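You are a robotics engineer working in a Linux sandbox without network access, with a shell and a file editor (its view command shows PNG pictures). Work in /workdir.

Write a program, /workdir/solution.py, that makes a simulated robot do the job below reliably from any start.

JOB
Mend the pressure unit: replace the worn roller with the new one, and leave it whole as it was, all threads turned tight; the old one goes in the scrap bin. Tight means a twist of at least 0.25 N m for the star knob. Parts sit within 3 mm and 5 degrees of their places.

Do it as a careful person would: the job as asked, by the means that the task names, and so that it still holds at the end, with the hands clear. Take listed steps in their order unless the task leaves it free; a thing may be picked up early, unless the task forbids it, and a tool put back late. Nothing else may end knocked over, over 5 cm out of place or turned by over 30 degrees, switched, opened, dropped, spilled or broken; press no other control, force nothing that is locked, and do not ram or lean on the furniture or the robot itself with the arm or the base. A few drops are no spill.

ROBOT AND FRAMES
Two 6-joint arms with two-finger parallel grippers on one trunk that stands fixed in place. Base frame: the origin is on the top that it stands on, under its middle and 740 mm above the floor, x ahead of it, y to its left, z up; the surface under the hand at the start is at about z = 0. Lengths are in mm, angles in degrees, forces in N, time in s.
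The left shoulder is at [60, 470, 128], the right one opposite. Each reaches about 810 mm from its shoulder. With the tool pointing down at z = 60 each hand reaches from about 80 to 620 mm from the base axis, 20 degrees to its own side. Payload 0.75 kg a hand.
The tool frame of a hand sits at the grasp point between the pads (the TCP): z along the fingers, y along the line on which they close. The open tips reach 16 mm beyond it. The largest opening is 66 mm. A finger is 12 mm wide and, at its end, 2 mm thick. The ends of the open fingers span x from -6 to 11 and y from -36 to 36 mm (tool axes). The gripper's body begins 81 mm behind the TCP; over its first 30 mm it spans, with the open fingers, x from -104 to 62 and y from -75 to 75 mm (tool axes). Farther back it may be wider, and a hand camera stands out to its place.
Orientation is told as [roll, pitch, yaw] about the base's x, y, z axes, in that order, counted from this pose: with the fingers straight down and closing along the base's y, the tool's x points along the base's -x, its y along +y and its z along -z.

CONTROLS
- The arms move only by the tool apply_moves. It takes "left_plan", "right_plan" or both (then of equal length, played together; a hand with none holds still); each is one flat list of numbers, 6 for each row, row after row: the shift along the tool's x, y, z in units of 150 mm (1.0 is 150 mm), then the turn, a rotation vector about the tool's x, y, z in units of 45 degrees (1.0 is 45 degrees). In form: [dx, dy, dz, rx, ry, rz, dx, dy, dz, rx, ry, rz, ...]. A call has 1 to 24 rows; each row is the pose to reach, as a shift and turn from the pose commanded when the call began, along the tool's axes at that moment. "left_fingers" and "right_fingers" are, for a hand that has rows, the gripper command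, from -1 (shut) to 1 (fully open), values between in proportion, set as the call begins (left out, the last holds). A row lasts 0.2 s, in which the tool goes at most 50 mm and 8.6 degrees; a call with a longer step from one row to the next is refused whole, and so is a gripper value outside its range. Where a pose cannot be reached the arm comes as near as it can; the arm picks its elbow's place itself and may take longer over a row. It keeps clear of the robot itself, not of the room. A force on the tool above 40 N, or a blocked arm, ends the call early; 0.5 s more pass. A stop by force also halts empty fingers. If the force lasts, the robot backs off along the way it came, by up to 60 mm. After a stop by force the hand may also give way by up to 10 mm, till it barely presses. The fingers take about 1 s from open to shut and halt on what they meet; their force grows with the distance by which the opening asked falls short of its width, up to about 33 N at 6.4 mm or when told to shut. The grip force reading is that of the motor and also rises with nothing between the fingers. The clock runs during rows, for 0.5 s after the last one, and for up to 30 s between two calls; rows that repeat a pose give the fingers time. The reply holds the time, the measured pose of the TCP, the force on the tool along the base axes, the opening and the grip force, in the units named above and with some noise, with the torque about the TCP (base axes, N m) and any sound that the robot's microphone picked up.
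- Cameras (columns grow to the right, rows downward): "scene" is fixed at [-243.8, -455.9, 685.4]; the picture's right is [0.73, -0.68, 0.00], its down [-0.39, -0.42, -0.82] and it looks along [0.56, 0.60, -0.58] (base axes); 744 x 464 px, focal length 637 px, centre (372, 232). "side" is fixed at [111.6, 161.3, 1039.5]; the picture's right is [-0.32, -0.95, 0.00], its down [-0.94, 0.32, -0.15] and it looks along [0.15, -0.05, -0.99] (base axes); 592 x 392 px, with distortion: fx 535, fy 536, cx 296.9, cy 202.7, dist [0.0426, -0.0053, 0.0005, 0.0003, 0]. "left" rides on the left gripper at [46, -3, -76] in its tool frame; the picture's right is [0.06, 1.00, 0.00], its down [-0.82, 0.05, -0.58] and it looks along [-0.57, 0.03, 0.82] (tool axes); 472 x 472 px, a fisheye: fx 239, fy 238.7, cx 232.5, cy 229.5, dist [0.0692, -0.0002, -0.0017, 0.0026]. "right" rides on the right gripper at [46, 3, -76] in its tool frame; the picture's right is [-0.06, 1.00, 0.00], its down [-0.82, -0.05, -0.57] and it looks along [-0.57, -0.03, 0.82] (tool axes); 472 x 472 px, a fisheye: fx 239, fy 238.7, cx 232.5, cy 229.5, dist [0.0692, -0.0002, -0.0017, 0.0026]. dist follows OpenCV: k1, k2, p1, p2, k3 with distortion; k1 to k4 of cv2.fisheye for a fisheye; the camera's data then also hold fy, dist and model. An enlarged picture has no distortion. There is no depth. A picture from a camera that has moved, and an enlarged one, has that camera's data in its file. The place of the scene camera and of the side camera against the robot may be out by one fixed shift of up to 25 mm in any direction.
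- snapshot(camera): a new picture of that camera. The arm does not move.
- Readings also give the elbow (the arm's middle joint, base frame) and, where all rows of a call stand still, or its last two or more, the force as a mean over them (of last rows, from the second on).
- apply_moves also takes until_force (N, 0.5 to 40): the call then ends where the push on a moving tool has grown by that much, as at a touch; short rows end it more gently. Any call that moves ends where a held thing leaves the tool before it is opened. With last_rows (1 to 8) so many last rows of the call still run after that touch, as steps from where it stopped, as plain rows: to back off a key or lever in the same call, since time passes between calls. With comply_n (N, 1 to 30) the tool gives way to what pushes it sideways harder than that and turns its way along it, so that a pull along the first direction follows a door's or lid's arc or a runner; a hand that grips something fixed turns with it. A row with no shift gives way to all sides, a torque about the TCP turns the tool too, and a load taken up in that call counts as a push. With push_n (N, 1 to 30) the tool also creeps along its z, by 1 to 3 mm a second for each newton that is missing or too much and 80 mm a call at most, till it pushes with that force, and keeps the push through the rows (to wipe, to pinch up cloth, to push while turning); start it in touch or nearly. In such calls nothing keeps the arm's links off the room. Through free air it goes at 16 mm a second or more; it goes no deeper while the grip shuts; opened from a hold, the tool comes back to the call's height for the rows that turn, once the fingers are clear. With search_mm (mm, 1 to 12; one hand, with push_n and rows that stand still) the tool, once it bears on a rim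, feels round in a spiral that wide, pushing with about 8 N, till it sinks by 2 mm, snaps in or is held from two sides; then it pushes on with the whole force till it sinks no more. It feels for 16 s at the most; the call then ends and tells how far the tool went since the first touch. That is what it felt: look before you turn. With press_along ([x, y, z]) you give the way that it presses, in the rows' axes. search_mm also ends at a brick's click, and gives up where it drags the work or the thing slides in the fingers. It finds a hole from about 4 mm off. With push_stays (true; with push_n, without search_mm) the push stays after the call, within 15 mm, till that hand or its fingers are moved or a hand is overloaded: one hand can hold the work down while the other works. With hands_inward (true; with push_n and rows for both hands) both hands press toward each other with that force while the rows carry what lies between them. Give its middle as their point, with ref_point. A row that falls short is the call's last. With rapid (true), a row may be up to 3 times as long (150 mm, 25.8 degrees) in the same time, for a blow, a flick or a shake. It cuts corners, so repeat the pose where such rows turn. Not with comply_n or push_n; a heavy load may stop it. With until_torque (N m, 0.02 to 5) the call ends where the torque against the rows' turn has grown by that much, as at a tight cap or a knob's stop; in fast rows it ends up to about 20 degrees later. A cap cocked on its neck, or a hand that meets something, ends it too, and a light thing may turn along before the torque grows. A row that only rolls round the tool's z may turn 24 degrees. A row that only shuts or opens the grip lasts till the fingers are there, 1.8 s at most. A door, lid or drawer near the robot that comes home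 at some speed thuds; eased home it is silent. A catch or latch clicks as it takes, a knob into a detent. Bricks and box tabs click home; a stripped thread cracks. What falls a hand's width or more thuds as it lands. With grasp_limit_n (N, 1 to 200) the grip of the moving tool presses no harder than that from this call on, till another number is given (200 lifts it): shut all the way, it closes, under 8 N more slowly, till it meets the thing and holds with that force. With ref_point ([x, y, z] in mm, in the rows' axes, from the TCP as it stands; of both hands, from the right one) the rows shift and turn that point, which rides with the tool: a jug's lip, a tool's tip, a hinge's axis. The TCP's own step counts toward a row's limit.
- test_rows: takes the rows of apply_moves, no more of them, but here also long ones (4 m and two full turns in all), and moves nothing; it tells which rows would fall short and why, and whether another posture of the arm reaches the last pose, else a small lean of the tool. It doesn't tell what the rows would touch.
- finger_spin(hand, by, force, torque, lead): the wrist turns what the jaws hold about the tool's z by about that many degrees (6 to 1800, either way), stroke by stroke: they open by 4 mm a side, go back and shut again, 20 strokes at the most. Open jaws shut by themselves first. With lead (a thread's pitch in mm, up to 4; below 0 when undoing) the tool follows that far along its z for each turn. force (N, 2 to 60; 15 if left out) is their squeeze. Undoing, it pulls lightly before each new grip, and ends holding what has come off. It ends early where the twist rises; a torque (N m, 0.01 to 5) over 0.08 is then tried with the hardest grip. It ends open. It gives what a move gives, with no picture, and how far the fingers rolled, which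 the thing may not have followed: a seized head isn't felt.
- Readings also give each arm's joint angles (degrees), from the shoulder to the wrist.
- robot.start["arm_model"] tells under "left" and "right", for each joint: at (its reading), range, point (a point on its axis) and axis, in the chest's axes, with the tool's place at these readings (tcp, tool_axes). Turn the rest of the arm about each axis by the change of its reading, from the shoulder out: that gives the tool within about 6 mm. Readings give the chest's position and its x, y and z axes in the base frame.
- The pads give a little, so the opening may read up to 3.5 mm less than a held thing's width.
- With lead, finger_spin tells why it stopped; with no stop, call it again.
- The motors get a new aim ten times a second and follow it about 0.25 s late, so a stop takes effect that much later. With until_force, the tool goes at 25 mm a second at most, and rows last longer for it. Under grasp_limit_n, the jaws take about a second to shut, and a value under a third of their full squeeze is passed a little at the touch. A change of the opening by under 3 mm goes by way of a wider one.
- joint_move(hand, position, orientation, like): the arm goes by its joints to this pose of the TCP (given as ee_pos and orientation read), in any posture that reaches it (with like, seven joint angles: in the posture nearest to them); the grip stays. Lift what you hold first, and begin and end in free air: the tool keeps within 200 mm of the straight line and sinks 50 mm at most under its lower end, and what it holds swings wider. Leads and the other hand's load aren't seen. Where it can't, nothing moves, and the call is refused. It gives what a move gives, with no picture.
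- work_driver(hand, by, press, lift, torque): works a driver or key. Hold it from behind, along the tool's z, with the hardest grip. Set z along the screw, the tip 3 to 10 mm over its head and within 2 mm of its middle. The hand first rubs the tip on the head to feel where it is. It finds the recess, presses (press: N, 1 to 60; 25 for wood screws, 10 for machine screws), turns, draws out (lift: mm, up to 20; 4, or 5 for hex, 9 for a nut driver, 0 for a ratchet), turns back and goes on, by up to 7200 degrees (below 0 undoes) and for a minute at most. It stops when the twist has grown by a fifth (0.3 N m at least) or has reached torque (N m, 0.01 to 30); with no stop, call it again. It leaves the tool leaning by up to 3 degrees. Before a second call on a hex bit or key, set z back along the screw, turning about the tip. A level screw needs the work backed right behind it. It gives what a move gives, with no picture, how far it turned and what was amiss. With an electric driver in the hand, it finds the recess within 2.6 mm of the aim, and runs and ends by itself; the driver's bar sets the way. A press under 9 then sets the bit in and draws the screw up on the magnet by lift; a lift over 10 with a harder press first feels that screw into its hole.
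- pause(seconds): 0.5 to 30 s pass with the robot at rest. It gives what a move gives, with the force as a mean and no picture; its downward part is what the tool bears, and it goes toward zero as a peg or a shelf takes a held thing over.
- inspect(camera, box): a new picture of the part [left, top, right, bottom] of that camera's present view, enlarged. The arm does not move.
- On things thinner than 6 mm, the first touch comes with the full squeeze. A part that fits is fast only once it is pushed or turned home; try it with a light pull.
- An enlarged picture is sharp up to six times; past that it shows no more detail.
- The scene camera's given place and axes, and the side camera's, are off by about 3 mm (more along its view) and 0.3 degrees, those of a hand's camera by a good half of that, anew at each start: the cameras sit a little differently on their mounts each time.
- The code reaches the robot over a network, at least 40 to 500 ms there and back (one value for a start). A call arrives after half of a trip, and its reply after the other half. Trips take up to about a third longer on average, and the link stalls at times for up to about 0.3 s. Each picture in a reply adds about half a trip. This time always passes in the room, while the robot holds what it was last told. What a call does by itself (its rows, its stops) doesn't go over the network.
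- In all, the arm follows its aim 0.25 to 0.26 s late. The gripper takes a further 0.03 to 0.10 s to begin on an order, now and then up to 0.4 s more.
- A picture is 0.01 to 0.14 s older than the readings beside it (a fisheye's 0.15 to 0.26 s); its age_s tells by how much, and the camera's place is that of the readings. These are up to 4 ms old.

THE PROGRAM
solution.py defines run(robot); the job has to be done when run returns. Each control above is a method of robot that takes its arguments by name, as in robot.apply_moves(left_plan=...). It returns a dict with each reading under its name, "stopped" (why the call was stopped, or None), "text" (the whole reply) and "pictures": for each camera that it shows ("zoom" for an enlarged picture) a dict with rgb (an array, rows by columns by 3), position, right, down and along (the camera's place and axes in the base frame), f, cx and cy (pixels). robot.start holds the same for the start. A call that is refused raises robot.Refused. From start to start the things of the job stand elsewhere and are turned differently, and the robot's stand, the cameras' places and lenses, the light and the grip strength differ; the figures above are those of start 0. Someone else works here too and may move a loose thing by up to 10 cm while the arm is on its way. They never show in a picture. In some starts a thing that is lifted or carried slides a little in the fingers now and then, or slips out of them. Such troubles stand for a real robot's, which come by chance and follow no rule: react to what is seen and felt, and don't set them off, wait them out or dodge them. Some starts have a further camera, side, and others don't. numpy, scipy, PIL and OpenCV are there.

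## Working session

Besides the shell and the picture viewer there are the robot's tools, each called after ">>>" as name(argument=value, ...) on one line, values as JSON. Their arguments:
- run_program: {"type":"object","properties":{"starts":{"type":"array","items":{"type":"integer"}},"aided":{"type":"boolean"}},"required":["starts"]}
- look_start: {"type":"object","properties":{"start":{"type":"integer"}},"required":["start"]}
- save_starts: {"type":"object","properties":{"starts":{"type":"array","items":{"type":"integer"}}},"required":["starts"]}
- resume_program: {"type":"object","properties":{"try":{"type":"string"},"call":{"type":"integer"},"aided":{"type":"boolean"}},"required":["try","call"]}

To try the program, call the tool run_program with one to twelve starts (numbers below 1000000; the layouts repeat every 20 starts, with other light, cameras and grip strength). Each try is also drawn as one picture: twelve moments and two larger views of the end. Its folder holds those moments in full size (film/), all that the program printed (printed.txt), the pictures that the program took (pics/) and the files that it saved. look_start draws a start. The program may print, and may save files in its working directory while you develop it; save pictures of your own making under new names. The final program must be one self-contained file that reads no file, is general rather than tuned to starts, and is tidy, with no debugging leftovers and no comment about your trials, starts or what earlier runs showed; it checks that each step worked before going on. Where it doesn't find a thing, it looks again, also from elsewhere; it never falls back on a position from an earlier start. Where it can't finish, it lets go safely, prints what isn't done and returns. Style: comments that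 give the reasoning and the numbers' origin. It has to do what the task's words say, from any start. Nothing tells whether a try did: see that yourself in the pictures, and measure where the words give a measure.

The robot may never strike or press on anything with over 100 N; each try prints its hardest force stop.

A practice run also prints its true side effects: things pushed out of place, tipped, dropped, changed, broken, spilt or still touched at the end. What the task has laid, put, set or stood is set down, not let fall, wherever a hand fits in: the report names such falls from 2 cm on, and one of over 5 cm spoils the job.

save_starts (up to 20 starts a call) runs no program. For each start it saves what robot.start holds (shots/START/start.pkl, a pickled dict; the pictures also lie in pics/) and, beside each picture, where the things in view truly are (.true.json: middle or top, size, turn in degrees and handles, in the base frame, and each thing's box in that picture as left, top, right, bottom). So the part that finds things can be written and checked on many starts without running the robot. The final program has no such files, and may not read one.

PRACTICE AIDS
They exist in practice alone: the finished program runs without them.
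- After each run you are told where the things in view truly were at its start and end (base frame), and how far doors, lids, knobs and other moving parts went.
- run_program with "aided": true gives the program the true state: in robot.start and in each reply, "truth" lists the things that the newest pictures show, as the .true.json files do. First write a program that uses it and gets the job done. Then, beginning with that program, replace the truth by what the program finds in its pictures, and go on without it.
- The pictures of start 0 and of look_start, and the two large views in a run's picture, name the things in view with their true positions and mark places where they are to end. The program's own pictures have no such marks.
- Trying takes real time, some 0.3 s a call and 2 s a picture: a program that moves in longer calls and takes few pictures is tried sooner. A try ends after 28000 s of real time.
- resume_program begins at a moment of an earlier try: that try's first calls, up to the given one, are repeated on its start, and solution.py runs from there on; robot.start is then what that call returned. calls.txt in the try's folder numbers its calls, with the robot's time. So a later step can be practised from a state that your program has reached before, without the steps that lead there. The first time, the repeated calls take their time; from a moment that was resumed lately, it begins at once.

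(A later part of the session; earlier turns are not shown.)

```bash
cd /workdir && ls && wc -l src/*.py dev/*.py && cat src/10_geom.py src/30_arm.py
```

```text
dev
pics
runs
shots
solution.py
src
start0
view
   109 src/10_geom.py
   193 src/20_view.py
   214 src/25_parts.py
   291 src/30_arm.py
   433 src/40_job.py
     7 dev/a1.py
    52 dev/a2.py
    19 dev/a3.py
    20 dev/a4.py
    41 dev/a5.py
    23 dev/base.py
    18 dev/cam.py
  1240 dev/core.py
    11 dev/e1.py
    13 dev/e2.py
    36 dev/e3.py
     8 dev/ed.py
   103 dev/hooks.py
    17 dev/kin.py
    10 dev/lg.py
    21 dev/lv.py
     9 dev/mk.py
    12 dev/sheet.py
    19 dev/t1.py
    17 dev/t2.py
    27 dev/t3.py
    14 dev/t4.py
    15 dev/t5.py
    16 dev/t6.py
    21 dev/t7.py
     9 dev/tr.py
    24 dev/vf.py
    28 dev/x1.py
  3090 total
"""Replace the worn roller of the pressure unit.

The unit is a base with two pins and a threaded post. A roller runs on each pin, a bridge plate
lies over the pins, and a star knob on the post clamps it. The knob and the plate are laid on
the table, the rollers are exchanged, and the plate and the knob go back on.

The arms' readings are out by millimetres and degrees, far more than the parts' play. So all is
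measured with the hand cameras: the unit's bolt heads tell the arms' errors, and a part's outline
tells where it lies, or how it sits in the fingers. Lengths are in mm, angles in degrees.
"""
import itertools

import cv2
import numpy as np
from numpy.linalg import inv, norm
from scipy import ndimage
from scipy.optimize import least_squares
from scipy.spatial.transform import Rotation

# The unit's sizes, measured on enlarged pictures. Its frame lies on the table under the post,
# with x toward the roller that is to be replaced.
BASE_HALF, BASE_TOP = np.array([100.0, 48.0]), 24.0
BOLTS, BOLT_D = np.array([[x, y, 27.0] for x in (-87, 87) for y in (-35, 35)]), 11.0
PIN_X, PIN_TOP, PIN_FLAT_D = 45.0, 83.0, 9.0
STUD_TOP, PITCH = 92.0, 1.25        # the stud is an M8
ROLLER_R, ROLLER_H, ROLLER_SEAT = 28.0, 45.0, 28.0
PLATE_HALF, PLATE_SEAT = np.array([64.0, 15.0, 5.0]), 74.0
KNOB_FLATS, KNOB_H, KNOB_SEAT = 36.0, 25.0, 84.0
BIN_HALF, BIN_FLOOR = np.array([70.0, 80.0, 25.0]), 4.0

# The hand, from the robot's description and its own camera's view of the fingers.
OPEN_GAP = 66.0
PADS = np.array([3.0, 0.0, 8.0])    # the middle of the pads, in the tool's axes
DOWN = np.diag([-1.0, 1.0, -1.0])   # the tool's axes at orientation [0, 0, 0]
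UP = np.array([0.0, 0.0, 1.0])


class Stuck(Exception):
    """A step has failed for good; the text says why."""


class Retry(Exception):
    """A part has slipped, moved or jammed: it has to be found and gripped anew."""


# ---------------------------------------------------------------- poses (4 x 4)

def turn(vector):
    """Rotation matrix of a rotation vector."""
    return cv2.Rodrigues(np.radians(np.asarray(vector, float)))[0]


def turn_of(matrix):
    return Rotation.from_matrix(matrix[:3, :3]).as_rotvec(degrees=True)


def pose(position=(0, 0, 0), axes=np.eye(3)):
    T = np.eye(4)
    T[:3, :3], T[:3, 3] = axes, position
    return T


def turned(x=0.0, y=0.0, z=0.0):
    return pose(axes=turn([x, y, z]))


def upright(xy, z, yaw=0.0):
    return pose([xy[0], xy[1], z], turn([0, 0, yaw]))


def yaw_of(T):
    return np.degrees(np.arctan2(T[1, 0], T[0, 0]))


def lean_of(T):
    """Angle between a pose's z axis and the vertical, whichever way it points."""
    return np.degrees(np.arccos(np.minimum(np.abs(T[..., 2, 2]), 1)))


def wrap(angle, period=360.0):
    return (angle + period / 2) % period - period / 2


def carry(T, points):
    return np.asarray(points, float) @ T[:3, :3].T + T[:3, 3]


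def nudged(T, step):
    """T shifted by step[:3] and turned about its own origin by step[3:], in the outer axes."""
    return pose(T[:3, 3] + step[:3], turn(step[3:]) @ T[:3, :3])


def step_to(A, B):
    """The step for which nudged(A, step) is B."""
    return np.r_[B[:3, 3] - A[:3, 3], turn_of(B[:3, :3] @ A[:3, :3].T)]


def raised(T, height):
    return pose(UP * height) @ T


def unit_vector(v):
    return v / np.maximum(norm(v, axis=-1, keepdims=True), 1e-9)


def ramp(value, zero, one):
    return np.clip((value - zero) / (one - zero), 0, 1)


# ---------------------------------------------------------------- arms

JOINTS = [0, 1, 3, 4, 5, 6]     # of the seven angles told, the third is a dummy
REACH = 570.0   # shoulder to wrist, of 606: with a straighter elbow its friction alone reads as 40 N


class Arm:
    """One arm, moved in true coordinates."""

    def __init__(self, robot, side):
        self.robot, self.side = robot, side
        model = robot.start["arm_model"][side]
        chest = np.array(robot.start["chest position"], float)
        self.zero = np.array(model["at"])[JOINTS]
        self.limits = np.array(model["range"])[JOINTS]
        self.pivots = np.array(model["point"])[JOINTS] + chest
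        self.axes = unit_vector(np.array(model["axis"])[JOINTS])
        self.rest = pose(model["tcp"] + chest, Rotation.from_matrix(np.array(model["tool_axes"]).T).as_matrix())
        self.shoulder = self.pivots[1]
        self.wrist = np.r_[carry(inv(self.rest), self.pivots[4]), 1]
        self.error = np.zeros(9)
        # How far the command must lead each joint running down and up; learnt on, for each load.
        self.leads = {None: np.array([[-0.22, -2.1, -0.9, -0.25, -0.3, -0.3], [0.22, -0.2, 0.05, 0.25, 0.3, 0.3]])}
        self.q = self.zero
        self.take(robot.start)
        self.aim = self.read
        self.mount = self.table_colour = None
        self.part = self.held = None        # what it holds, and that part's pose in the tool's frame
        self.drag = {1: -8.0, -1: 5.0}      # the vertical force read in free air, going up and going down

    def chain(self, q):
        """The tool's pose at joint angles q, and its Jacobian (mm and degrees for a degree)."""
        T, pivots, axes = pose(), [], []
        for pivot, axis, angle in zip(self.pivots, self.axes, q - self.zero):
            pivots.append(carry(T, pivot))
            axes.append(T[:3, :3] @ axis)
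            R = turn(axis * angle)
            T = T @ pose(pivot - R @ pivot, R)
        T = T @ self.rest
        return T, np.c_[np.radians(np.cross(axes, T[:3, 3] - pivots)), axes].T

    def solve(self, T, q):
        for _ in range(40):
            now, jacobian = self.chain(q)
            miss = step_to(now, T)
            if norm(miss) < 0.005:
                break
            change = np.linalg.solve(jacobian.T @ jacobian + 1e-3 * np.eye(6), jacobian.T @ miss)
            q = q + change * min(1, 20 / np.abs(change).max())
        return q

    def true_pose(self, error, q):
        return pose(error[6:]) @ self.chain(q + error[:6])[0]

    @property
    def tool(self):
        return self.true_pose(self.error, self.q)

    def angles_for(self, T, near):
        return self.solve(pose(-self.error[6:]) @ T, near + self.error[:6]) - self.error[:6]

    def take(self, reply):
        get = lambda name: reply[f"{self.side}_{name}"]
        axes = Rotation.from_euler("xyz", get("orientation"), degrees=True).as_matrix() @ DOWN
        self.read = pose(get("ee_pos"), axes)
        self.q = self.solve(self.read, np.array(get("joint angles"), float)[JOINTS])
        self.gap, self.force, self.twist = get("finger_gap"), get("contact_force"), get("wrist_torque")[2]
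        self.reply = reply
        return reply

    def reset_aim(self):
        self.aim = self.chain(self.q + self.lead(self.q).mean(0))[0]
        angles = Rotation.from_matrix(self.aim[:3, :3] @ DOWN).as_euler("xyz", degrees=True)
        self.take(self.robot.joint_move(hand=self.side, position=self.aim[:3, 3].tolist(), orientation=angles.tolist(),
                                        like=list(self.reply[self.side + "_joint angles"])))

    def send(self, aims, gap=None, **options):
        """Command a series of poses; raises Retry if the robot stops them."""
        if gap is not None:
            options[self.side + "_fingers"] = 2 * gap / OPEN_GAP - 1
        short = []
        for a, b in zip([self.aim, *aims], aims):       # a row may go 50 mm and turn 8.6 degrees, or roll 24
            step = step_to(a, b)
            rolls = norm(np.cross(step[3:], a[:3, 2])) < 0.2
            count = int(max(norm(step[:3]) / 48, norm(step[3:]) / (23 if rolls else 8.3))) + 1
            short += [nudged(a, step * (i + 1) / count) for i in range(count)]
        for first in range(0, len(short), 24):
            batch = short[first:first + 24]
            rows = [np.r_[row[:3, 3] / 150, turn_of(row) / 45] for row in inv(self.aim) @ batch]
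            reply = self.take(self.robot.apply_moves(**{self.side + "_plan": np.ravel(rows).tolist()}, **options))
            if reply["stopped"]:
                self.aim = self.read        # a stop makes the measured pose the commanded one
                if "until_torque" in options:
                    return
                raise Retry(reply["stopped"])
            self.aim = batch[-1]
            if self.part and self.gap < self.part.width - 8:
                raise Retry(f"the {self.part.name} has slipped out")

    def lead(self, q):
        """The leads at joint angles q: the shoulder's grow by a degree for 170 or 500 mm of reach."""
        lead = self.leads.setdefault(self.part, self.leads[None].copy()).copy()
        lead[:, 1] -= (norm(self.chain(q)[0][:2, 3] - self.shoulder[:2]) - 420) / np.array([170, 500])
        return lead

    def play(self, path, ways, hold=2, gain=0.0, **options):
        """Run through joint angles; ways tells for each row which way each joint runs (-1, 0, 1).

        The last row is held for hold more, and gain times what it then falls short is learnt.
        """
        aims = [self.chain(q + (self.lead(q) * [1 - way, 1 + way]).mean(0))[0] for q, way in zip(path, ways)]
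        self.send(aims + aims[-1:] * hold, **options)
        way = ways[-1]      # sag shifts both leads, so the other way's gets half of the lesson
        self.leads[self.part] += gain * np.clip(path[-1] - self.q, -0.8, 0.8) * np.abs(way) * [3 - way, 3 + way] / 4

    def stretch(self, poses):
        """Distance from the shoulder to the wrist at these tool poses."""
        return norm((poses @ self.wrist)[..., :3] - self.shoulder, axis=-1)

    def bearing(self, point):
        return np.degrees(np.arctan2(*(point[:2] - self.shoulder[:2])[::-1]))

    def posture(self, T):
        """The joint angles for a pose, elbow up, or None if it is near a joint's end."""
        bearing = self.bearing(T[:3, 3])
        q = self.angles_for(T, np.array([-bearing, 25, 80, 0, 70, wrap(yaw_of(T) + 180 - bearing)]))
        q[5] = wrap(q[5])
        inside = (q > self.limits[:, 0] + 5).all() and (q < self.limits[:, 1] - 5).all()
        return q if inside and q[4] > 15 and self.stretch(T) < REACH + 15 else None

    def move(self, goal, pace=30.0, gain=0.4):
        """Go straight to a pose, pace mm a row."""
        start, end = self.tool, self.posture(goal)
        if end is None:
            end = self.angles_for(goal, self.q)
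        # The last joint can't pass its end, so its turn is kept apart from the shortest way round.
        roll = np.eye(6)[5] * (end - self.q)
        step = step_to(start, self.true_pose(self.error, end - roll))
        count = int(np.ceil(max(norm(step[:3]) / pace, (norm(step[3:] - start[:3, 2] * roll[5])) / 7.0, 1)))
        path, ways, q, way, last = [], [], self.q, np.zeros(6), self.q
        for share in [*np.arange(1, count) / count, 1 - 0.3 / count, 1][count == 1:]:
            q = self.angles_for(nudged(start, step * share), q)
            path.append(q + roll * share)
            moved = np.abs(path[-1] - last) > 0.08
            way, last = np.where(moved, np.sign(path[-1] - last), way), np.where(moved, path[-1], last)
            ways.append(way)
        self.play(path, ways, gain=gain)
        if abs(step[2]) > 8 + 3 * norm(step[:2]):
            self.drag[np.sign(step[2])] = self.force[2]

    def push(self, goal, step, force):
        """Go up or down to a pose in short steps. True if something resists by more than force N.

        Each step starts from where the tool is, so that it stays on its line however far it trails.
        Against a stop the arm is a spring of about 4 N/mm: a step of 2 mm adds 8 N.
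        """
        way = np.sign(goal[2, 3] - self.tool[2, 3])
        for _ in range(8 + int(3 * abs(goal[2, 3] - self.tool[2, 3]) / step)):
            left = way * (goal[2, 3] - self.tool[2, 3])
            if left < step / 2:
                return False
            self.move(raised(goal, way * (step - left)), gain=np.array([0.2, 0.8, 0.3, 0.2, 0.2, 0.2]))
            if way * (self.drag[way] - self.force[2]) > force:
                break
        return True

    def roll(self, angle, rise=0.0, pace=20.0, **options):
        """Turn the last joint alone, which keeps the tool on its axis; the shoulder adds the rise."""
        change = np.array([0, rise / self.chain(self.q)[1][2, 1], 0, 0, 0, angle])
        shares = np.linspace(0, 1, int(np.ceil(abs(angle) / pace)) + 1)
        self.play([self.q + change * share for share in shares], [np.sign(change)] * len(shares), **options)

    def relax(self):
        """Stop pressing on whatever the hand touches."""
        self.play([self.q], [np.zeros(6)], 0)

    def settle(self, goal, point=pose(), within=(0.7, 0.7, 1.5, 0.7, 0.7, 0.7), tries=12):
        within = np.array(within)
        scatter = np.array([0.08, 0.12, 0.18, 0.18, 0.2, 0.15])
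        for _ in range(tries):
            now = self.tool @ point
            miss = step_to(now, goal) / within
            if max(norm(miss[:2]), *np.abs(miss[2:])) < 1:
                return True
            if np.abs(miss * within).max() > 5:
                self.move(goal @ inv(point), pace=8)
                continue
            jacobian = np.array([step_to(now, self.true_pose(self.error, self.q + 0.01 * np.eye(6)[j]) @ point)
                                 for j in range(6)]).T * 100 / within[:, None]
            best = None
            for used in itertools.product((0, 1), repeat=6):
                if any(used):
                    change = np.linalg.lstsq(jacobian * used, miss, rcond=None)[0] * used
                    cost = norm(jacobian @ change - miss) ** 2 + 0.3 * norm(jacobian * used * scatter) ** 2
                    if best is None or cost < best[0]:
                        best = cost, change
            self.play([self.q + best[1]], [np.sign(best[1])], hold=1, gain=0.3)
        return False

    def fingers(self, gap, **options):
        return self.send([self.aim] * 2, gap, **options)

    def look(self):
        picture = self.robot.snapshot(camera=self.side)["pictures"][self.side]
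        return View(picture, self.tool, self.mount, self.gap, self.table_colour)


class Survey:
    """Kalman filter over the unit's place and both arms' reading errors."""

    def __init__(self, arms):
        self.arms = arms
        self.place = np.zeros(3)
        self.cov = np.zeros((21, 21))
        for arm in arms:
            part = self.part(arm)
            self.cov[part, part] = self.spread(arm, 5.0, 3.0) + np.diag([0.1] * 6 + [1.5] * 3) ** 2
        self.seen_from = {}

    def part(self, arm):
        first = 3 + 9 * self.arms.index(arm)
        return slice(first, first + 9)

    @staticmethod
    def spread(arm, mm, degrees):
        jacobian = arm.chain(arm.q)[1] / np.repeat([mm, degrees], 3)[:, None]
        cov = np.zeros((9, 9))
        cov[:6, :6] = inv(jacobian.T @ jacobian + np.eye(6) / (2 * degrees) ** 2)
        return cov

    @property
    def unit(self):
        return upright(self.place[:2], 0, self.place[2])

    def loosen(self):
        """The unit only stands on the table: a hand that has held it may have shifted it."""
        self.cov[:3, :3] += np.diag([3.0, 3.0, 2.0]) ** 2

    def find_unit(self, arm, view):
        for guess in guess_units(view):
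            self.place = np.r_[guess[:2, 3], yaw_of(guess)]
            self.cov[:3], self.cov[:, :3] = 0, 0
            self.cov[:3, :3] = np.diag([100.0, 100.0, 30.0]) ** 2
            if self.update(arm, view, pins=True, reach=14, least=4):
                return True
        return False

    def lock(self, arm, view):
        """Update from a view of the assembled unit that may be centimetres off."""
        for guess in [self.unit] * (arm.side in self.seen_from) + guess_units(view):
            guess = guess @ turned(z=180 * (guess[:3, 0] @ self.unit[:3, 0] < 0))
            if self.update(arm, view, pins=True, reach=14, least=4, guess=guess):
                return True
        return False

    def update(self, arm, view, pins=False, reach=7, least=2, guess=None):
        marks = [(bolt, BOLT_D, False) for bolt in BOLTS]
        if pins:
            marks += [(np.array([x, 0, PIN_TOP]), PIN_FLAT_D, True) for x in (-PIN_X, PIN_X)]
        found = [(mark, find_spot(view, carry(self.unit if guess is None else guess, mark), size, bright, reach)) for mark, size, bright in marks]
        found = [pair for pair in found if pair[1] is not None]
        part = self.part(arm)
        cov = self.cov.copy()
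        travel = norm(arm.q - self.seen_from.get(arm.side, arm.q))
        cov[part, part] += self.spread(arm, 0.3, 0.05) * min(1 + travel / 5, 10)
        before = np.r_[self.place, self.arms[0].error, self.arms[1].error]
        root = np.linalg.cholesky(cov + 1e-9 * np.eye(21))
        while len(found) >= least:
            points, pixels = (np.array(column) for column in zip(*found))

            def misses(z):
                state = before + root @ z
                view.tool = arm.true_pose(state[part], arm.q)
                return np.r_[(view.pixels(carry(upright(state[:2], 0, state[2]), points)) - pixels).ravel() / 0.3, z]

            fit = least_squares(misses, np.zeros(21), method="lm")
            off = norm(fit.fun[:-21].reshape(-1, 2), axis=1)
            self.last = len(found), off.max(), norm(fit.x)
            if off.max() < 4 and norm(fit.x) < 8:
                state = before + root @ fit.x
                self.cov = root @ inv(fit.jac.T @ fit.jac) @ root.T
                self.place = state[:3]
                for each in self.arms:
                    each.error = state[self.part(each)]
                self.seen_from[arm.side], view.tool = arm.q, arm.tool
                return True
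            found.pop(int(off.argmax()))
        view.tool = arm.tool
        return False
```

```bash
cd /workdir && cat src/40_job.py
```

```text
# ---------------------------------------------------------------- finding, taking and laying down

# Points on the open hand: fingertips, the fingers' backs, their slides, the camera and the body.
HAND = np.array([[x, side * y, z, 1] for side in (-1, 1) for xs, ys, z in (
    ((-2, 9), (36,), 16), ((-6, 13), (44,), -5), ((-10, 17), (53,), -25), ((-17, 22), (45, 75), -50),
    ((35, 70), (0, 20), -65), ((-104, -60, -20, 20, 62), (0, 40, 75), -81)) for x in xs for y in ys])


class Bench:
    """Both arms, the table and the loose things on it."""

    def __init__(self, robot):
        self.robot = robot
        self.arms = [Arm(robot, side) for side in ("left", "right")]
        self.survey, self.table = Survey(self.arms), Table()
        self.parts = self.knob, self.plate, self.worn, self.new, self.bin = make_parts()
        self.busy = set(self.arms)

    def nearest_arm(self, point):
        return min(self.arms, key=lambda arm: norm(point[:2] - arm.shoulder[:2]))

    def heights(self, *without):
        """The table's heights, but for the given parts."""
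        shapes = {part: carry(part.pose, part.rings) for part in self.parts if part.pose is not None}
        unit = [carry(self.survey.unit, block(np.array(half)))
                for half in ((*BASE_HALF, BASE_TOP + 6), (PIN_X + ROLLER_R, ROLLER_R, STUD_TOP))]
        held = [arm.part for arm in self.arms]
        return self.table.heights(unit + [shapes[part] for part in shapes if part not in (*without, *held)],
                                  [shapes[part] for part in without if part not in held])

    def choose(self, arm, poses, costs, heights):
        """Of many tool poses the cheapest that is in reach and keeps the hand clear: (cost, pose)."""
        points = (poses @ HAND.T).transpose(0, 2, 1)
        depth = ndimage.maximum_filter(heights, 3)[self.table.cells(points)] + 1 - points[..., 2]
        stretch = np.maximum(arm.stretch(poses), arm.stretch(raised(poses, 70)))
        costs = costs + 2 * np.clip(depth, 0, 15).sum(1) + np.maximum(stretch - REACH + 40, 0)
        for i in [i for i in np.argsort(costs) if stretch[i] < REACH][:60]:
            if arm.posture(poses[i]) is not None:
                return costs[i], poses[i]
        return np.inf, None

    def withdraw(self, arm):
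        """Take a hand up and to its own side, where the other one doesn't come."""
        if arm.tool[2, 3] < 150:
            arm.move(self.within_reach(arm, raised(arm.tool, 160 - arm.tool[2, 3])))
        arm.move(pose([260, 0.75 * arm.shoulder[1], 230], DOWN))
        self.busy.discard(arm)

    @staticmethod
    def within_reach(arm, T):
        while arm.stretch(T) > REACH:
            T = pose(5 * unit_vector((arm.shoulder - T[:3, 3]) * [1, 1, 0])) @ T
        return T

    def travel(self, arm, goal):
        """Up, across and down to a pose, with the load or the tips 15 mm above all that is on the way."""
        for other in self.busy - {arm}:
            self.withdraw(other)
        self.busy.add(arm)
        load = carry(arm.held, arm.part.rings) if arm.part else HAND[HAND[:, 2] > 0, :3]
        way = np.linspace(arm.tool[:3, 3], goal[:3, 3], 40)
        tallest = ndimage.maximum_filter(self.heights(), 29)[self.table.cells(way)].max()
        floor = min(tallest, KNOB_SEAT + KNOB_H) + 15
        lifts = [floor - carry(T, load)[..., 2].min() for T in (arm.tool, goal)]
        for T, lift in zip((arm.tool, goal), lifts):
            if lift > 3 and norm(step_to(arm.tool, goal)[[0, 1, 3, 4, 5]]) > 25:
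                arm.move(self.within_reach(arm, raised(T, lift)))
        arm.move(goal)

    def look(self, arm):
        view = arm.look()
        if view.camera[2, 3] > 200:
            self.table.add(view)
        return view

    def hover(self, arm, point, spin, distance=210):
        """Aim the tool at a point of the table, leaning toward the shoulder as far as the reach asks."""
        for lean in range(0, 45, 5):
            T = (upright(point, 0, arm.bearing(point)) @ turned(y=-lean) @ turned(z=spin)
                 @ pose([20, 0, distance], DOWN))
            if arm.stretch(T) < REACH - 15:
                break
        self.travel(arm, self.within_reach(arm, T))

    def spot(self, part, view):
        """Bring the part's pose up to date from a view; False if the view doesn't show it."""
        T, share = part.fit(view, part.pose, ON_TABLE) if part.pose is not None else (None, 0)
        if share < GOOD_FIT:
            others = [each for each in (self.knob, self.worn) if each is not part and each.pose is not None]
            T = part.search(view, sum(each.cover(view, each.pose) for each in others))
        if T is not None:
            part.pose = T
        return T is not None

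    def find(self, part):
        """Look where the part was last, then over the rest of the table, then from another side."""
        places = [np.array([x, y]) for y in (-100, 100, -300, 300) for x in (380, 200)]
        if part.pose is not None:
            last = np.clip(part.pose[:2, 3], [180, -400], [420, 400])
            places = [last] + sorted(places, key=lambda place: norm(place - last))
        for spin, place in itertools.product((0, 110, -110), places):
            arm = self.nearest_arm(place)
            self.hover(arm, place, spin)
            if self.spot(part, self.look(arm)):
                return
        raise Stuck(f"the {part.name} is nowhere to be seen")

    def plan_grip(self, arm, part, most_tilt):
        """The best tool pose on a part as it lies, tilted about the closing line if need be."""
        tilts = np.arange(-most_tilt, most_tilt + 1, 15)
        tilted = np.array([pose(PADS) @ turned(y=tilt) @ pose(-PADS) for tilt in tilts])
        poses = ((part.pose @ part.twins @ part.grip)[:, None] @ tilted).reshape(-1, 4, 4)
        tilts = np.tile(tilts, len(part.twins))
        facing = poses[:, :3, 0] @ arm.tool[:3, 0]
        costs = (tilts ** 2 + lean_of(poses) ** 2) / 40 + 300 * np.abs(poses[:, 2, 1]) - 10 * facing
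        usable = poses[:, 2, 2] < -0.55
        return self.choose(arm, poses[usable], costs[usable], self.heights(part))

    def take(self, arm, part, grip):
        """Close the fingers on a part, looking from 60 mm away and again with them around it."""
        self.travel(arm, raised(grip @ pose([0, 0, -30]), 30))
        for within in (None, (1, 1, 1, 1.5, 1.5, 2)):
            before, view = part.pose, self.look(arm)
            if not self.spot(part, view):
                raise Retry(f"the {part.name} is gone")
            part.pose = part.twin_near(part.pose, before)
            if norm(step_to(before, part.pose)) > 25:
                raise Retry(f"the {part.name} has moved")
            grip = part.pose @ inv(before) @ grip
            if within is None:
                arm.move(grip @ pose([0, 0, -40]))
                arm.move(grip @ pose([0, 0, -3]), pace=10)
            else:
                arm.settle(grip, within=within)
        self.close(arm, part)

    def close(self, arm, part):
        arm.fingers(0)
        if not -4 < arm.gap - part.width < 1.5:     # the pads give by up to 3.5 mm
            raise Retry(f"the fingers have missed the {part.name}")
        arm.part, arm.held = part, inv(arm.tool) @ part.pose
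        arm.held[1, 3] = 0      # closing centres it

    def let_go(self, arm, back=45):
        if arm.part:
            arm.part.pose = arm.tool @ arm.held
        arm.part = None
        arm.relax()
        arm.fingers(OPEN_GAP)
        if back:
            arm.move(arm.tool @ pose([0, 0, -back]), pace=12)

    def check_held(self, arm):
        """Measure how the part sits in the fingers, where it may have slid or swung. Gives the view."""
        part, view = arm.part, self.look(arm)
        pads = arm.tool @ pose(PADS)
        fits = []
        for slide, swing in itertools.product((0, 7, 14), (0, -20, 20)):
            guess = raised(pads @ turned(y=swing) @ pose(-PADS) @ arm.held, -slide)
            fits.append(part.fit(view, guess, IN_HAND, pads))
            if fits[-1][1] > 0.8:
                break
        T, share = max(fits, key=lambda fit: fit[1])
        if share > GOOD_FIT:
            arm.held = inv(arm.tool) @ T
        part.pose = arm.tool @ arm.held
        view.clear *= 1 - part.cover(view, part.pose)
        return view

    def set_down(self, arm, place):
        """Lower the held part onto the surface at its pose place, by feel, and let go."""
        self.travel(arm, raised(place, 20) @ inv(arm.held))
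        self.check_held(arm)
        arm.move(raised(place, 6) @ inv(arm.held), pace=8)
        arm.push(raised(place, -10) @ inv(arm.held), 2, 6)
        self.let_go(arm)

    def park(self, arm, taker):
        """Stand the held part on a free piece of the table that the taker reaches well."""
        part = arm.part
        for _ in range(5):
            heights = self.heights()
            room = ndimage.distance_transform_edt(heights == 0) * Table.CELL
            costs = (4 * np.maximum(part.radius + 35 - room, 0) + 0.15 * self.table.distance(arm.tool[:3, 3])
                     + np.maximum(np.abs(self.table.distance(taker.shoulder) - 380) - 110, 0))
            good = (room > part.radius + 12) & (self.table.distance(arm.shoulder) < 700)
            spots, costs = self.table.grid[::3, ::3][good[::3, ::3]], costs[::3, ::3][good[::3, ::3]]
            turns = np.array([turned(z=yaw) @ part.rests[0] @ inv(arm.held) for yaw in range(0, 360, 20)])
            poses = np.repeat(turns[None], len(spots), 0)
            poses[..., :3, 3] += spots[:, None]
            costs = costs[:, None] - 10 * turns[:, :3, 0] @ arm.tool[:3, 0]
            T = self.choose(arm, poses.reshape(-1, 4, 4), costs.ravel(), heights)[1]
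            if T is None:
                break
            # Things may have been moved since the spot was seen: look past the load at it.
            place = T @ arm.held
            self.travel(arm, self.within_reach(arm, raised(T, 110) @ pose([-40, 0, 0])))
            view = self.check_held(arm)
            bare, seen = view.flat(Table.bare(view), self.table.grid)
            taken = seen & (bare < 0.5) & (self.table.distance(place[:3, 3]) < part.radius + 15)
            if taken.sum() < 12:
                return self.set_down(arm, place)
            self.table.seen[taken] = ROLLER_H
        raise Stuck(f"there is no room to lay the {part.name} down")

    def fetch(self, arm, part, most_tilt=0):
        """Get a part from the table into this hand. Out of reach or tipped over, it is stood anew first."""
        for _ in range(4):
            grip = self.plan_grip(arm, part, most_tilt)[1] if lean_of(part.pose) < 20 else None
            hand = arm
            if grip is None:
                plans = {each: self.plan_grip(each, part, 45) for each in self.arms}
                hand = min(plans, key=lambda each: plans[each][0])
                if plans[hand][1] is None:
                    break
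            self.take(hand, part, plans[hand][1] if grip is None else grip)
            hand.move(raised(hand.tool, 30), pace=10)
            self.check_held(hand)
            if grip is not None:
                return
            self.park(hand, arm)
        raise Stuck(f"the {part.name} lies where no hand can take it")


# ---------------------------------------------------------------- the job

class Job(Bench):

    def __init__(self, robot):
        super().__init__(robot)
        self.fitter = None
        roller = pose([PIN_X, 0, ROLLER_SEAT + ROLLER_H / 2])
        self.seats = {self.knob: pose([0, 0, KNOB_SEAT + KNOB_H / 2]), self.worn: roller, self.new: roller,
                      self.plate: pose([0, 0, PLATE_SEAT + PLATE_HALF[2]])}
        # How far a part has to rise from its seat to leave its pin or the stud.
        self.depths = {self.knob: STUD_TOP - KNOB_SEAT, self.plate: STUD_TOP - PLATE_SEAT,
                       self.worn: PIN_TOP - ROLLER_SEAT, self.new: PIN_TOP - ROLLER_SEAT}

    def seat(self, part):
        return self.survey.unit @ self.seats[part]

    def off_seat(self, part):
        """How far the part is beside and above its seat, and how far it is turned from it."""
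        step = step_to(self.seat(part), part.twin_near(part.pose, self.seat(part)))
        return norm(step[:2]), step[2], norm(step[3:] if part is self.plate else step[3:5])

    def on_unit(self, part):
        beside, above, _ = self.off_seat(part)
        return beside < 12 and above > -8

    def survey_table(self):
        """Calibrate both hands on the unit, and make sure that all is there before taking it apart."""
        guesses = []
        for arm in self.arms:
            picture = self.robot.start["pictures"][arm.side]
            arm.mount = fit_mount(picture, arm.read, arm.gap)[0]
            view = View(picture, arm.tool, arm.mount, arm.gap)
            colours, seen = view.flat(view.rgb, grid_at((250, 0), (150, 400), 0, 10))
            arm.table_colour = np.median(colours[seen], 0)
            guesses += [guess[:3, 3] for guess in guess_units(view)]
            arm.reset_aim()
        for place in guesses + [np.array([300, y]) for y in (100, -100, 300, -300)]:
            self.fitter = self.nearest_arm(place)
            self.hover(self.fitter, place, -self.fitter.bearing(place))
            if self.survey.find_unit(self.fitter, self.fitter.look()):
                break
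        else:
            raise Stuck("the unit is nowhere to be seen")
        for arm in sorted(self.arms, key=lambda arm: arm is not self.fitter):
            for spin in (-50, 110) if arm is self.fitter else (-60, 60):
                self.hover(arm, self.survey.place, spin)
                view = arm.look()
                if self.survey.lock(arm, view):
                    self.table.add(view)
        for part in self.knob, self.plate, self.worn:
            part.pose = self.seat(part)
        self.find(self.bin)
        self.find(self.new)

    def see_unit(self, view):
        """Bring the unit's place and the arm's error up to date from a view over the unit."""
        self.survey.loosen()
        seen = self.survey.update(self.fitter, view, pins=self.fitter.part is not self.plate and self.on_unit(self.plate))
        if self.fitter.part:
            self.fitter.part.pose = self.fitter.tool @ self.fitter.held
        return seen

    def work_pose(self, part):
        """The tool's pose on a seated part: the camera over the roller's end, where it sees two bolts."""
        for yaw in (180, 160, 200) if part in (self.worn, self.new) else (180, 0):
            T = self.seat(part) @ turned(z=yaw) @ part.grip
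            if self.fitter.posture(raised(T, 70)) is not None:
                return T
        raise Stuck("the unit is out of reach")

    def inspect(self, part):
        """Look at a part on the unit from just above it."""
        self.travel(self.fitter, raised(self.work_pose(part), 50))
        view = self.look(self.fitter)
        self.see_unit(view)
        rise = np.clip(self.off_seat(part)[1], 0, self.depths[part])
        fits = [part.fit(view, raised(self.seat(part), rise) @ turned(z=yaw), np.array([5, 5, 4, 3, 3, 15.0]))
                for yaw in ((0, 20, 40) if part is self.knob else (0,))]
        T, share = max(fits, key=lambda fit: fit[1])
        if share < GOOD_FIT:
            raise Retry(f"the {part.name} is not in its place")
        part.pose = T

    def lift_off(self, part):
        """Draw the plate or a roller straight up off its pins."""
        arm = self.fitter
        self.inspect(part)
        grip = self.work_pose(part)
        arm.move(raised(grip, 38))
        arm.settle(grip, within=(0.8, 0.8, 1, 1, 1, 1))
        self.close(arm, part)
        if arm.push(raised(grip, self.depths[part] + 8), 5, 14):
            raise Retry(f"the {part.name} jams on its pin")
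        self.check_held(arm)

    def align(self, part):
        """Hold the part 4 mm over its pin. Gives its seated pose, turned as it is held."""
        arm, depth = self.fitter, self.depths[part]
        self.travel(arm, raised(self.work_pose(part) @ inv(part.grip), depth + 22) @ inv(self.as_held(part)))
        mouth = raised(pose(), -part.rests[0][2, 3])
        for attempt in range(4):
            seen = self.see_unit(self.check_held(arm))
            seat = self.work_pose(part) @ inv(part.grip)
            goal, point = raised(seat, depth + 4) @ mouth, self.as_held(part) @ mouth
            if attempt and seen and norm(step_to(arm.tool @ point, goal)[:2]) < 0.8:
                break
            arm.settle(goal, point, within=(0.6, 0.6, 1.5, 0.8, 0.8, 0.6 if part is self.plate else 3))
        return seat

    def as_held(self, part):
        self.fitter.held = part.twin_near(self.fitter.held, inv(part.grip))
        return self.fitter.held

    def put_on(self, part):
        """Slide the plate or the new roller down over its pins, and see that it sits."""
        arm = self.fitter
        self.fetch(arm, part)
        for _ in range(5):
            seat = self.align(part)
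            arm.push(raised(seat, -5) @ inv(arm.held), 3, 9)
            self.see_unit(self.check_held(arm))
            if self.off_seat(part)[1] < 2:
                break
            arm.push(raised(seat, self.depths[part] + 8) @ inv(arm.held), 5, 14)
        self.let_go(arm)
        self.inspect(part)
        beside, above, askew = self.off_seat(part)
        if beside > 2.5 or above > 2 or askew > 4:
            raise Retry(f"the {part.name} does not sit")

    def grip_knob(self, wrist):
        """Close on the knob on its stud, with the last joint within 30 degrees of the given angle."""
        arm, knob = self.fitter, self.knob
        yaw = yaw_of(arm.tool) + 180 + wrist - arm.q[5]
        yaw += wrap(yaw_of(knob.pose) - yaw, 60)
        arm.roll(wrist - arm.q[5] + wrap(yaw - (yaw_of(arm.tool) + 180 + wrist - arm.q[5])))
        T, share = knob.fit(self.look(arm), upright(knob.pose[:2, 3], knob.pose[2, 3], yaw), np.array([4, 4, 2, 1, 1, 10.0]))
        if share < GOOD_FIT:
            raise Retry("the star knob is not on its stud")
        knob.pose = upright(T[:2, 3], T[2, 3], yaw_of(T))
        arm.settle(knob.pose @ knob.grip, within=(0.7, 0.7, 1.5, 1, 1, 3))
        self.close(arm, knob)

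    def undo_knob(self):
        arm = self.fitter
        self.inspect(self.knob)
        arm.move(raised(arm.tool, -25))
        arm.move(raised(arm.tool, 10), pace=4)
        for _ in range(10):
            self.grip_knob(-138)
            angle = 168 - arm.q[5]
            arm.roll(angle, PITCH * angle / 360)
            if not arm.push(raised(arm.tool, 14), 2, 9):
                self.check_held(arm)
                return
            self.let_go(arm, back=0)
        raise Retry("the star knob does not come off")

    def take_off_knob(self):
        if self.on_unit(self.knob):
            self.undo_knob()
            self.park(self.fitter, self.fitter)

    def take_off_plate(self):
        if self.on_unit(self.plate):
            self.lift_off(self.plate)
            self.park(self.fitter, self.fitter)

    def scrap_roller(self):
        arm = self.nearest_arm(self.bin.pose[:3, 3])
        if self.on_unit(self.worn):
            self.lift_off(self.worn)
            self.park(self.fitter, arm)
        self.find(self.bin)
        self.fetch(arm, self.worn, 30)
        for _ in range(3):
            before = self.bin.pose
            poses = upright(before[:2, 3], BIN_FLOOR + ROLLER_H / 2) @ self.worn.twins @ inv(arm.held)
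            poses = poses[poses[:, 2, 2] < 0]
            T = self.choose(arm, poses, -10 * poses[:, :3, 0] @ arm.tool[:3, 0], self.heights(self.bin))[1]
            if T is None:
                raise Stuck("the scrap bin is out of reach")
            self.travel(arm, self.within_reach(arm, raised(T, 130) @ pose([-40, 0, 0])))
            if self.spot(self.bin, self.check_held(arm)) and norm(self.bin.pose[:2, 3] - before[:2, 3]) < 8:
                break
        self.set_down(arm, T @ arm.held)
        arm.move(raised(arm.tool, 40))
        self.spot(self.worn, self.look(arm))

    def fit_roller(self):
        self.put_on(self.new)

    def fit_plate(self):
        self.put_on(self.plate)

    def fit_knob(self):
        self.fetch(self.fitter, self.knob)
        self.align(self.knob)

    def steps(self):
        return [self.survey_table, self.take_off_knob, self.take_off_plate, self.scrap_roller, self.fit_roller,
                self.fit_plate, self.fit_knob]


def run(robot):
    job = Job(robot)
    for step in job.steps():
        step()
```

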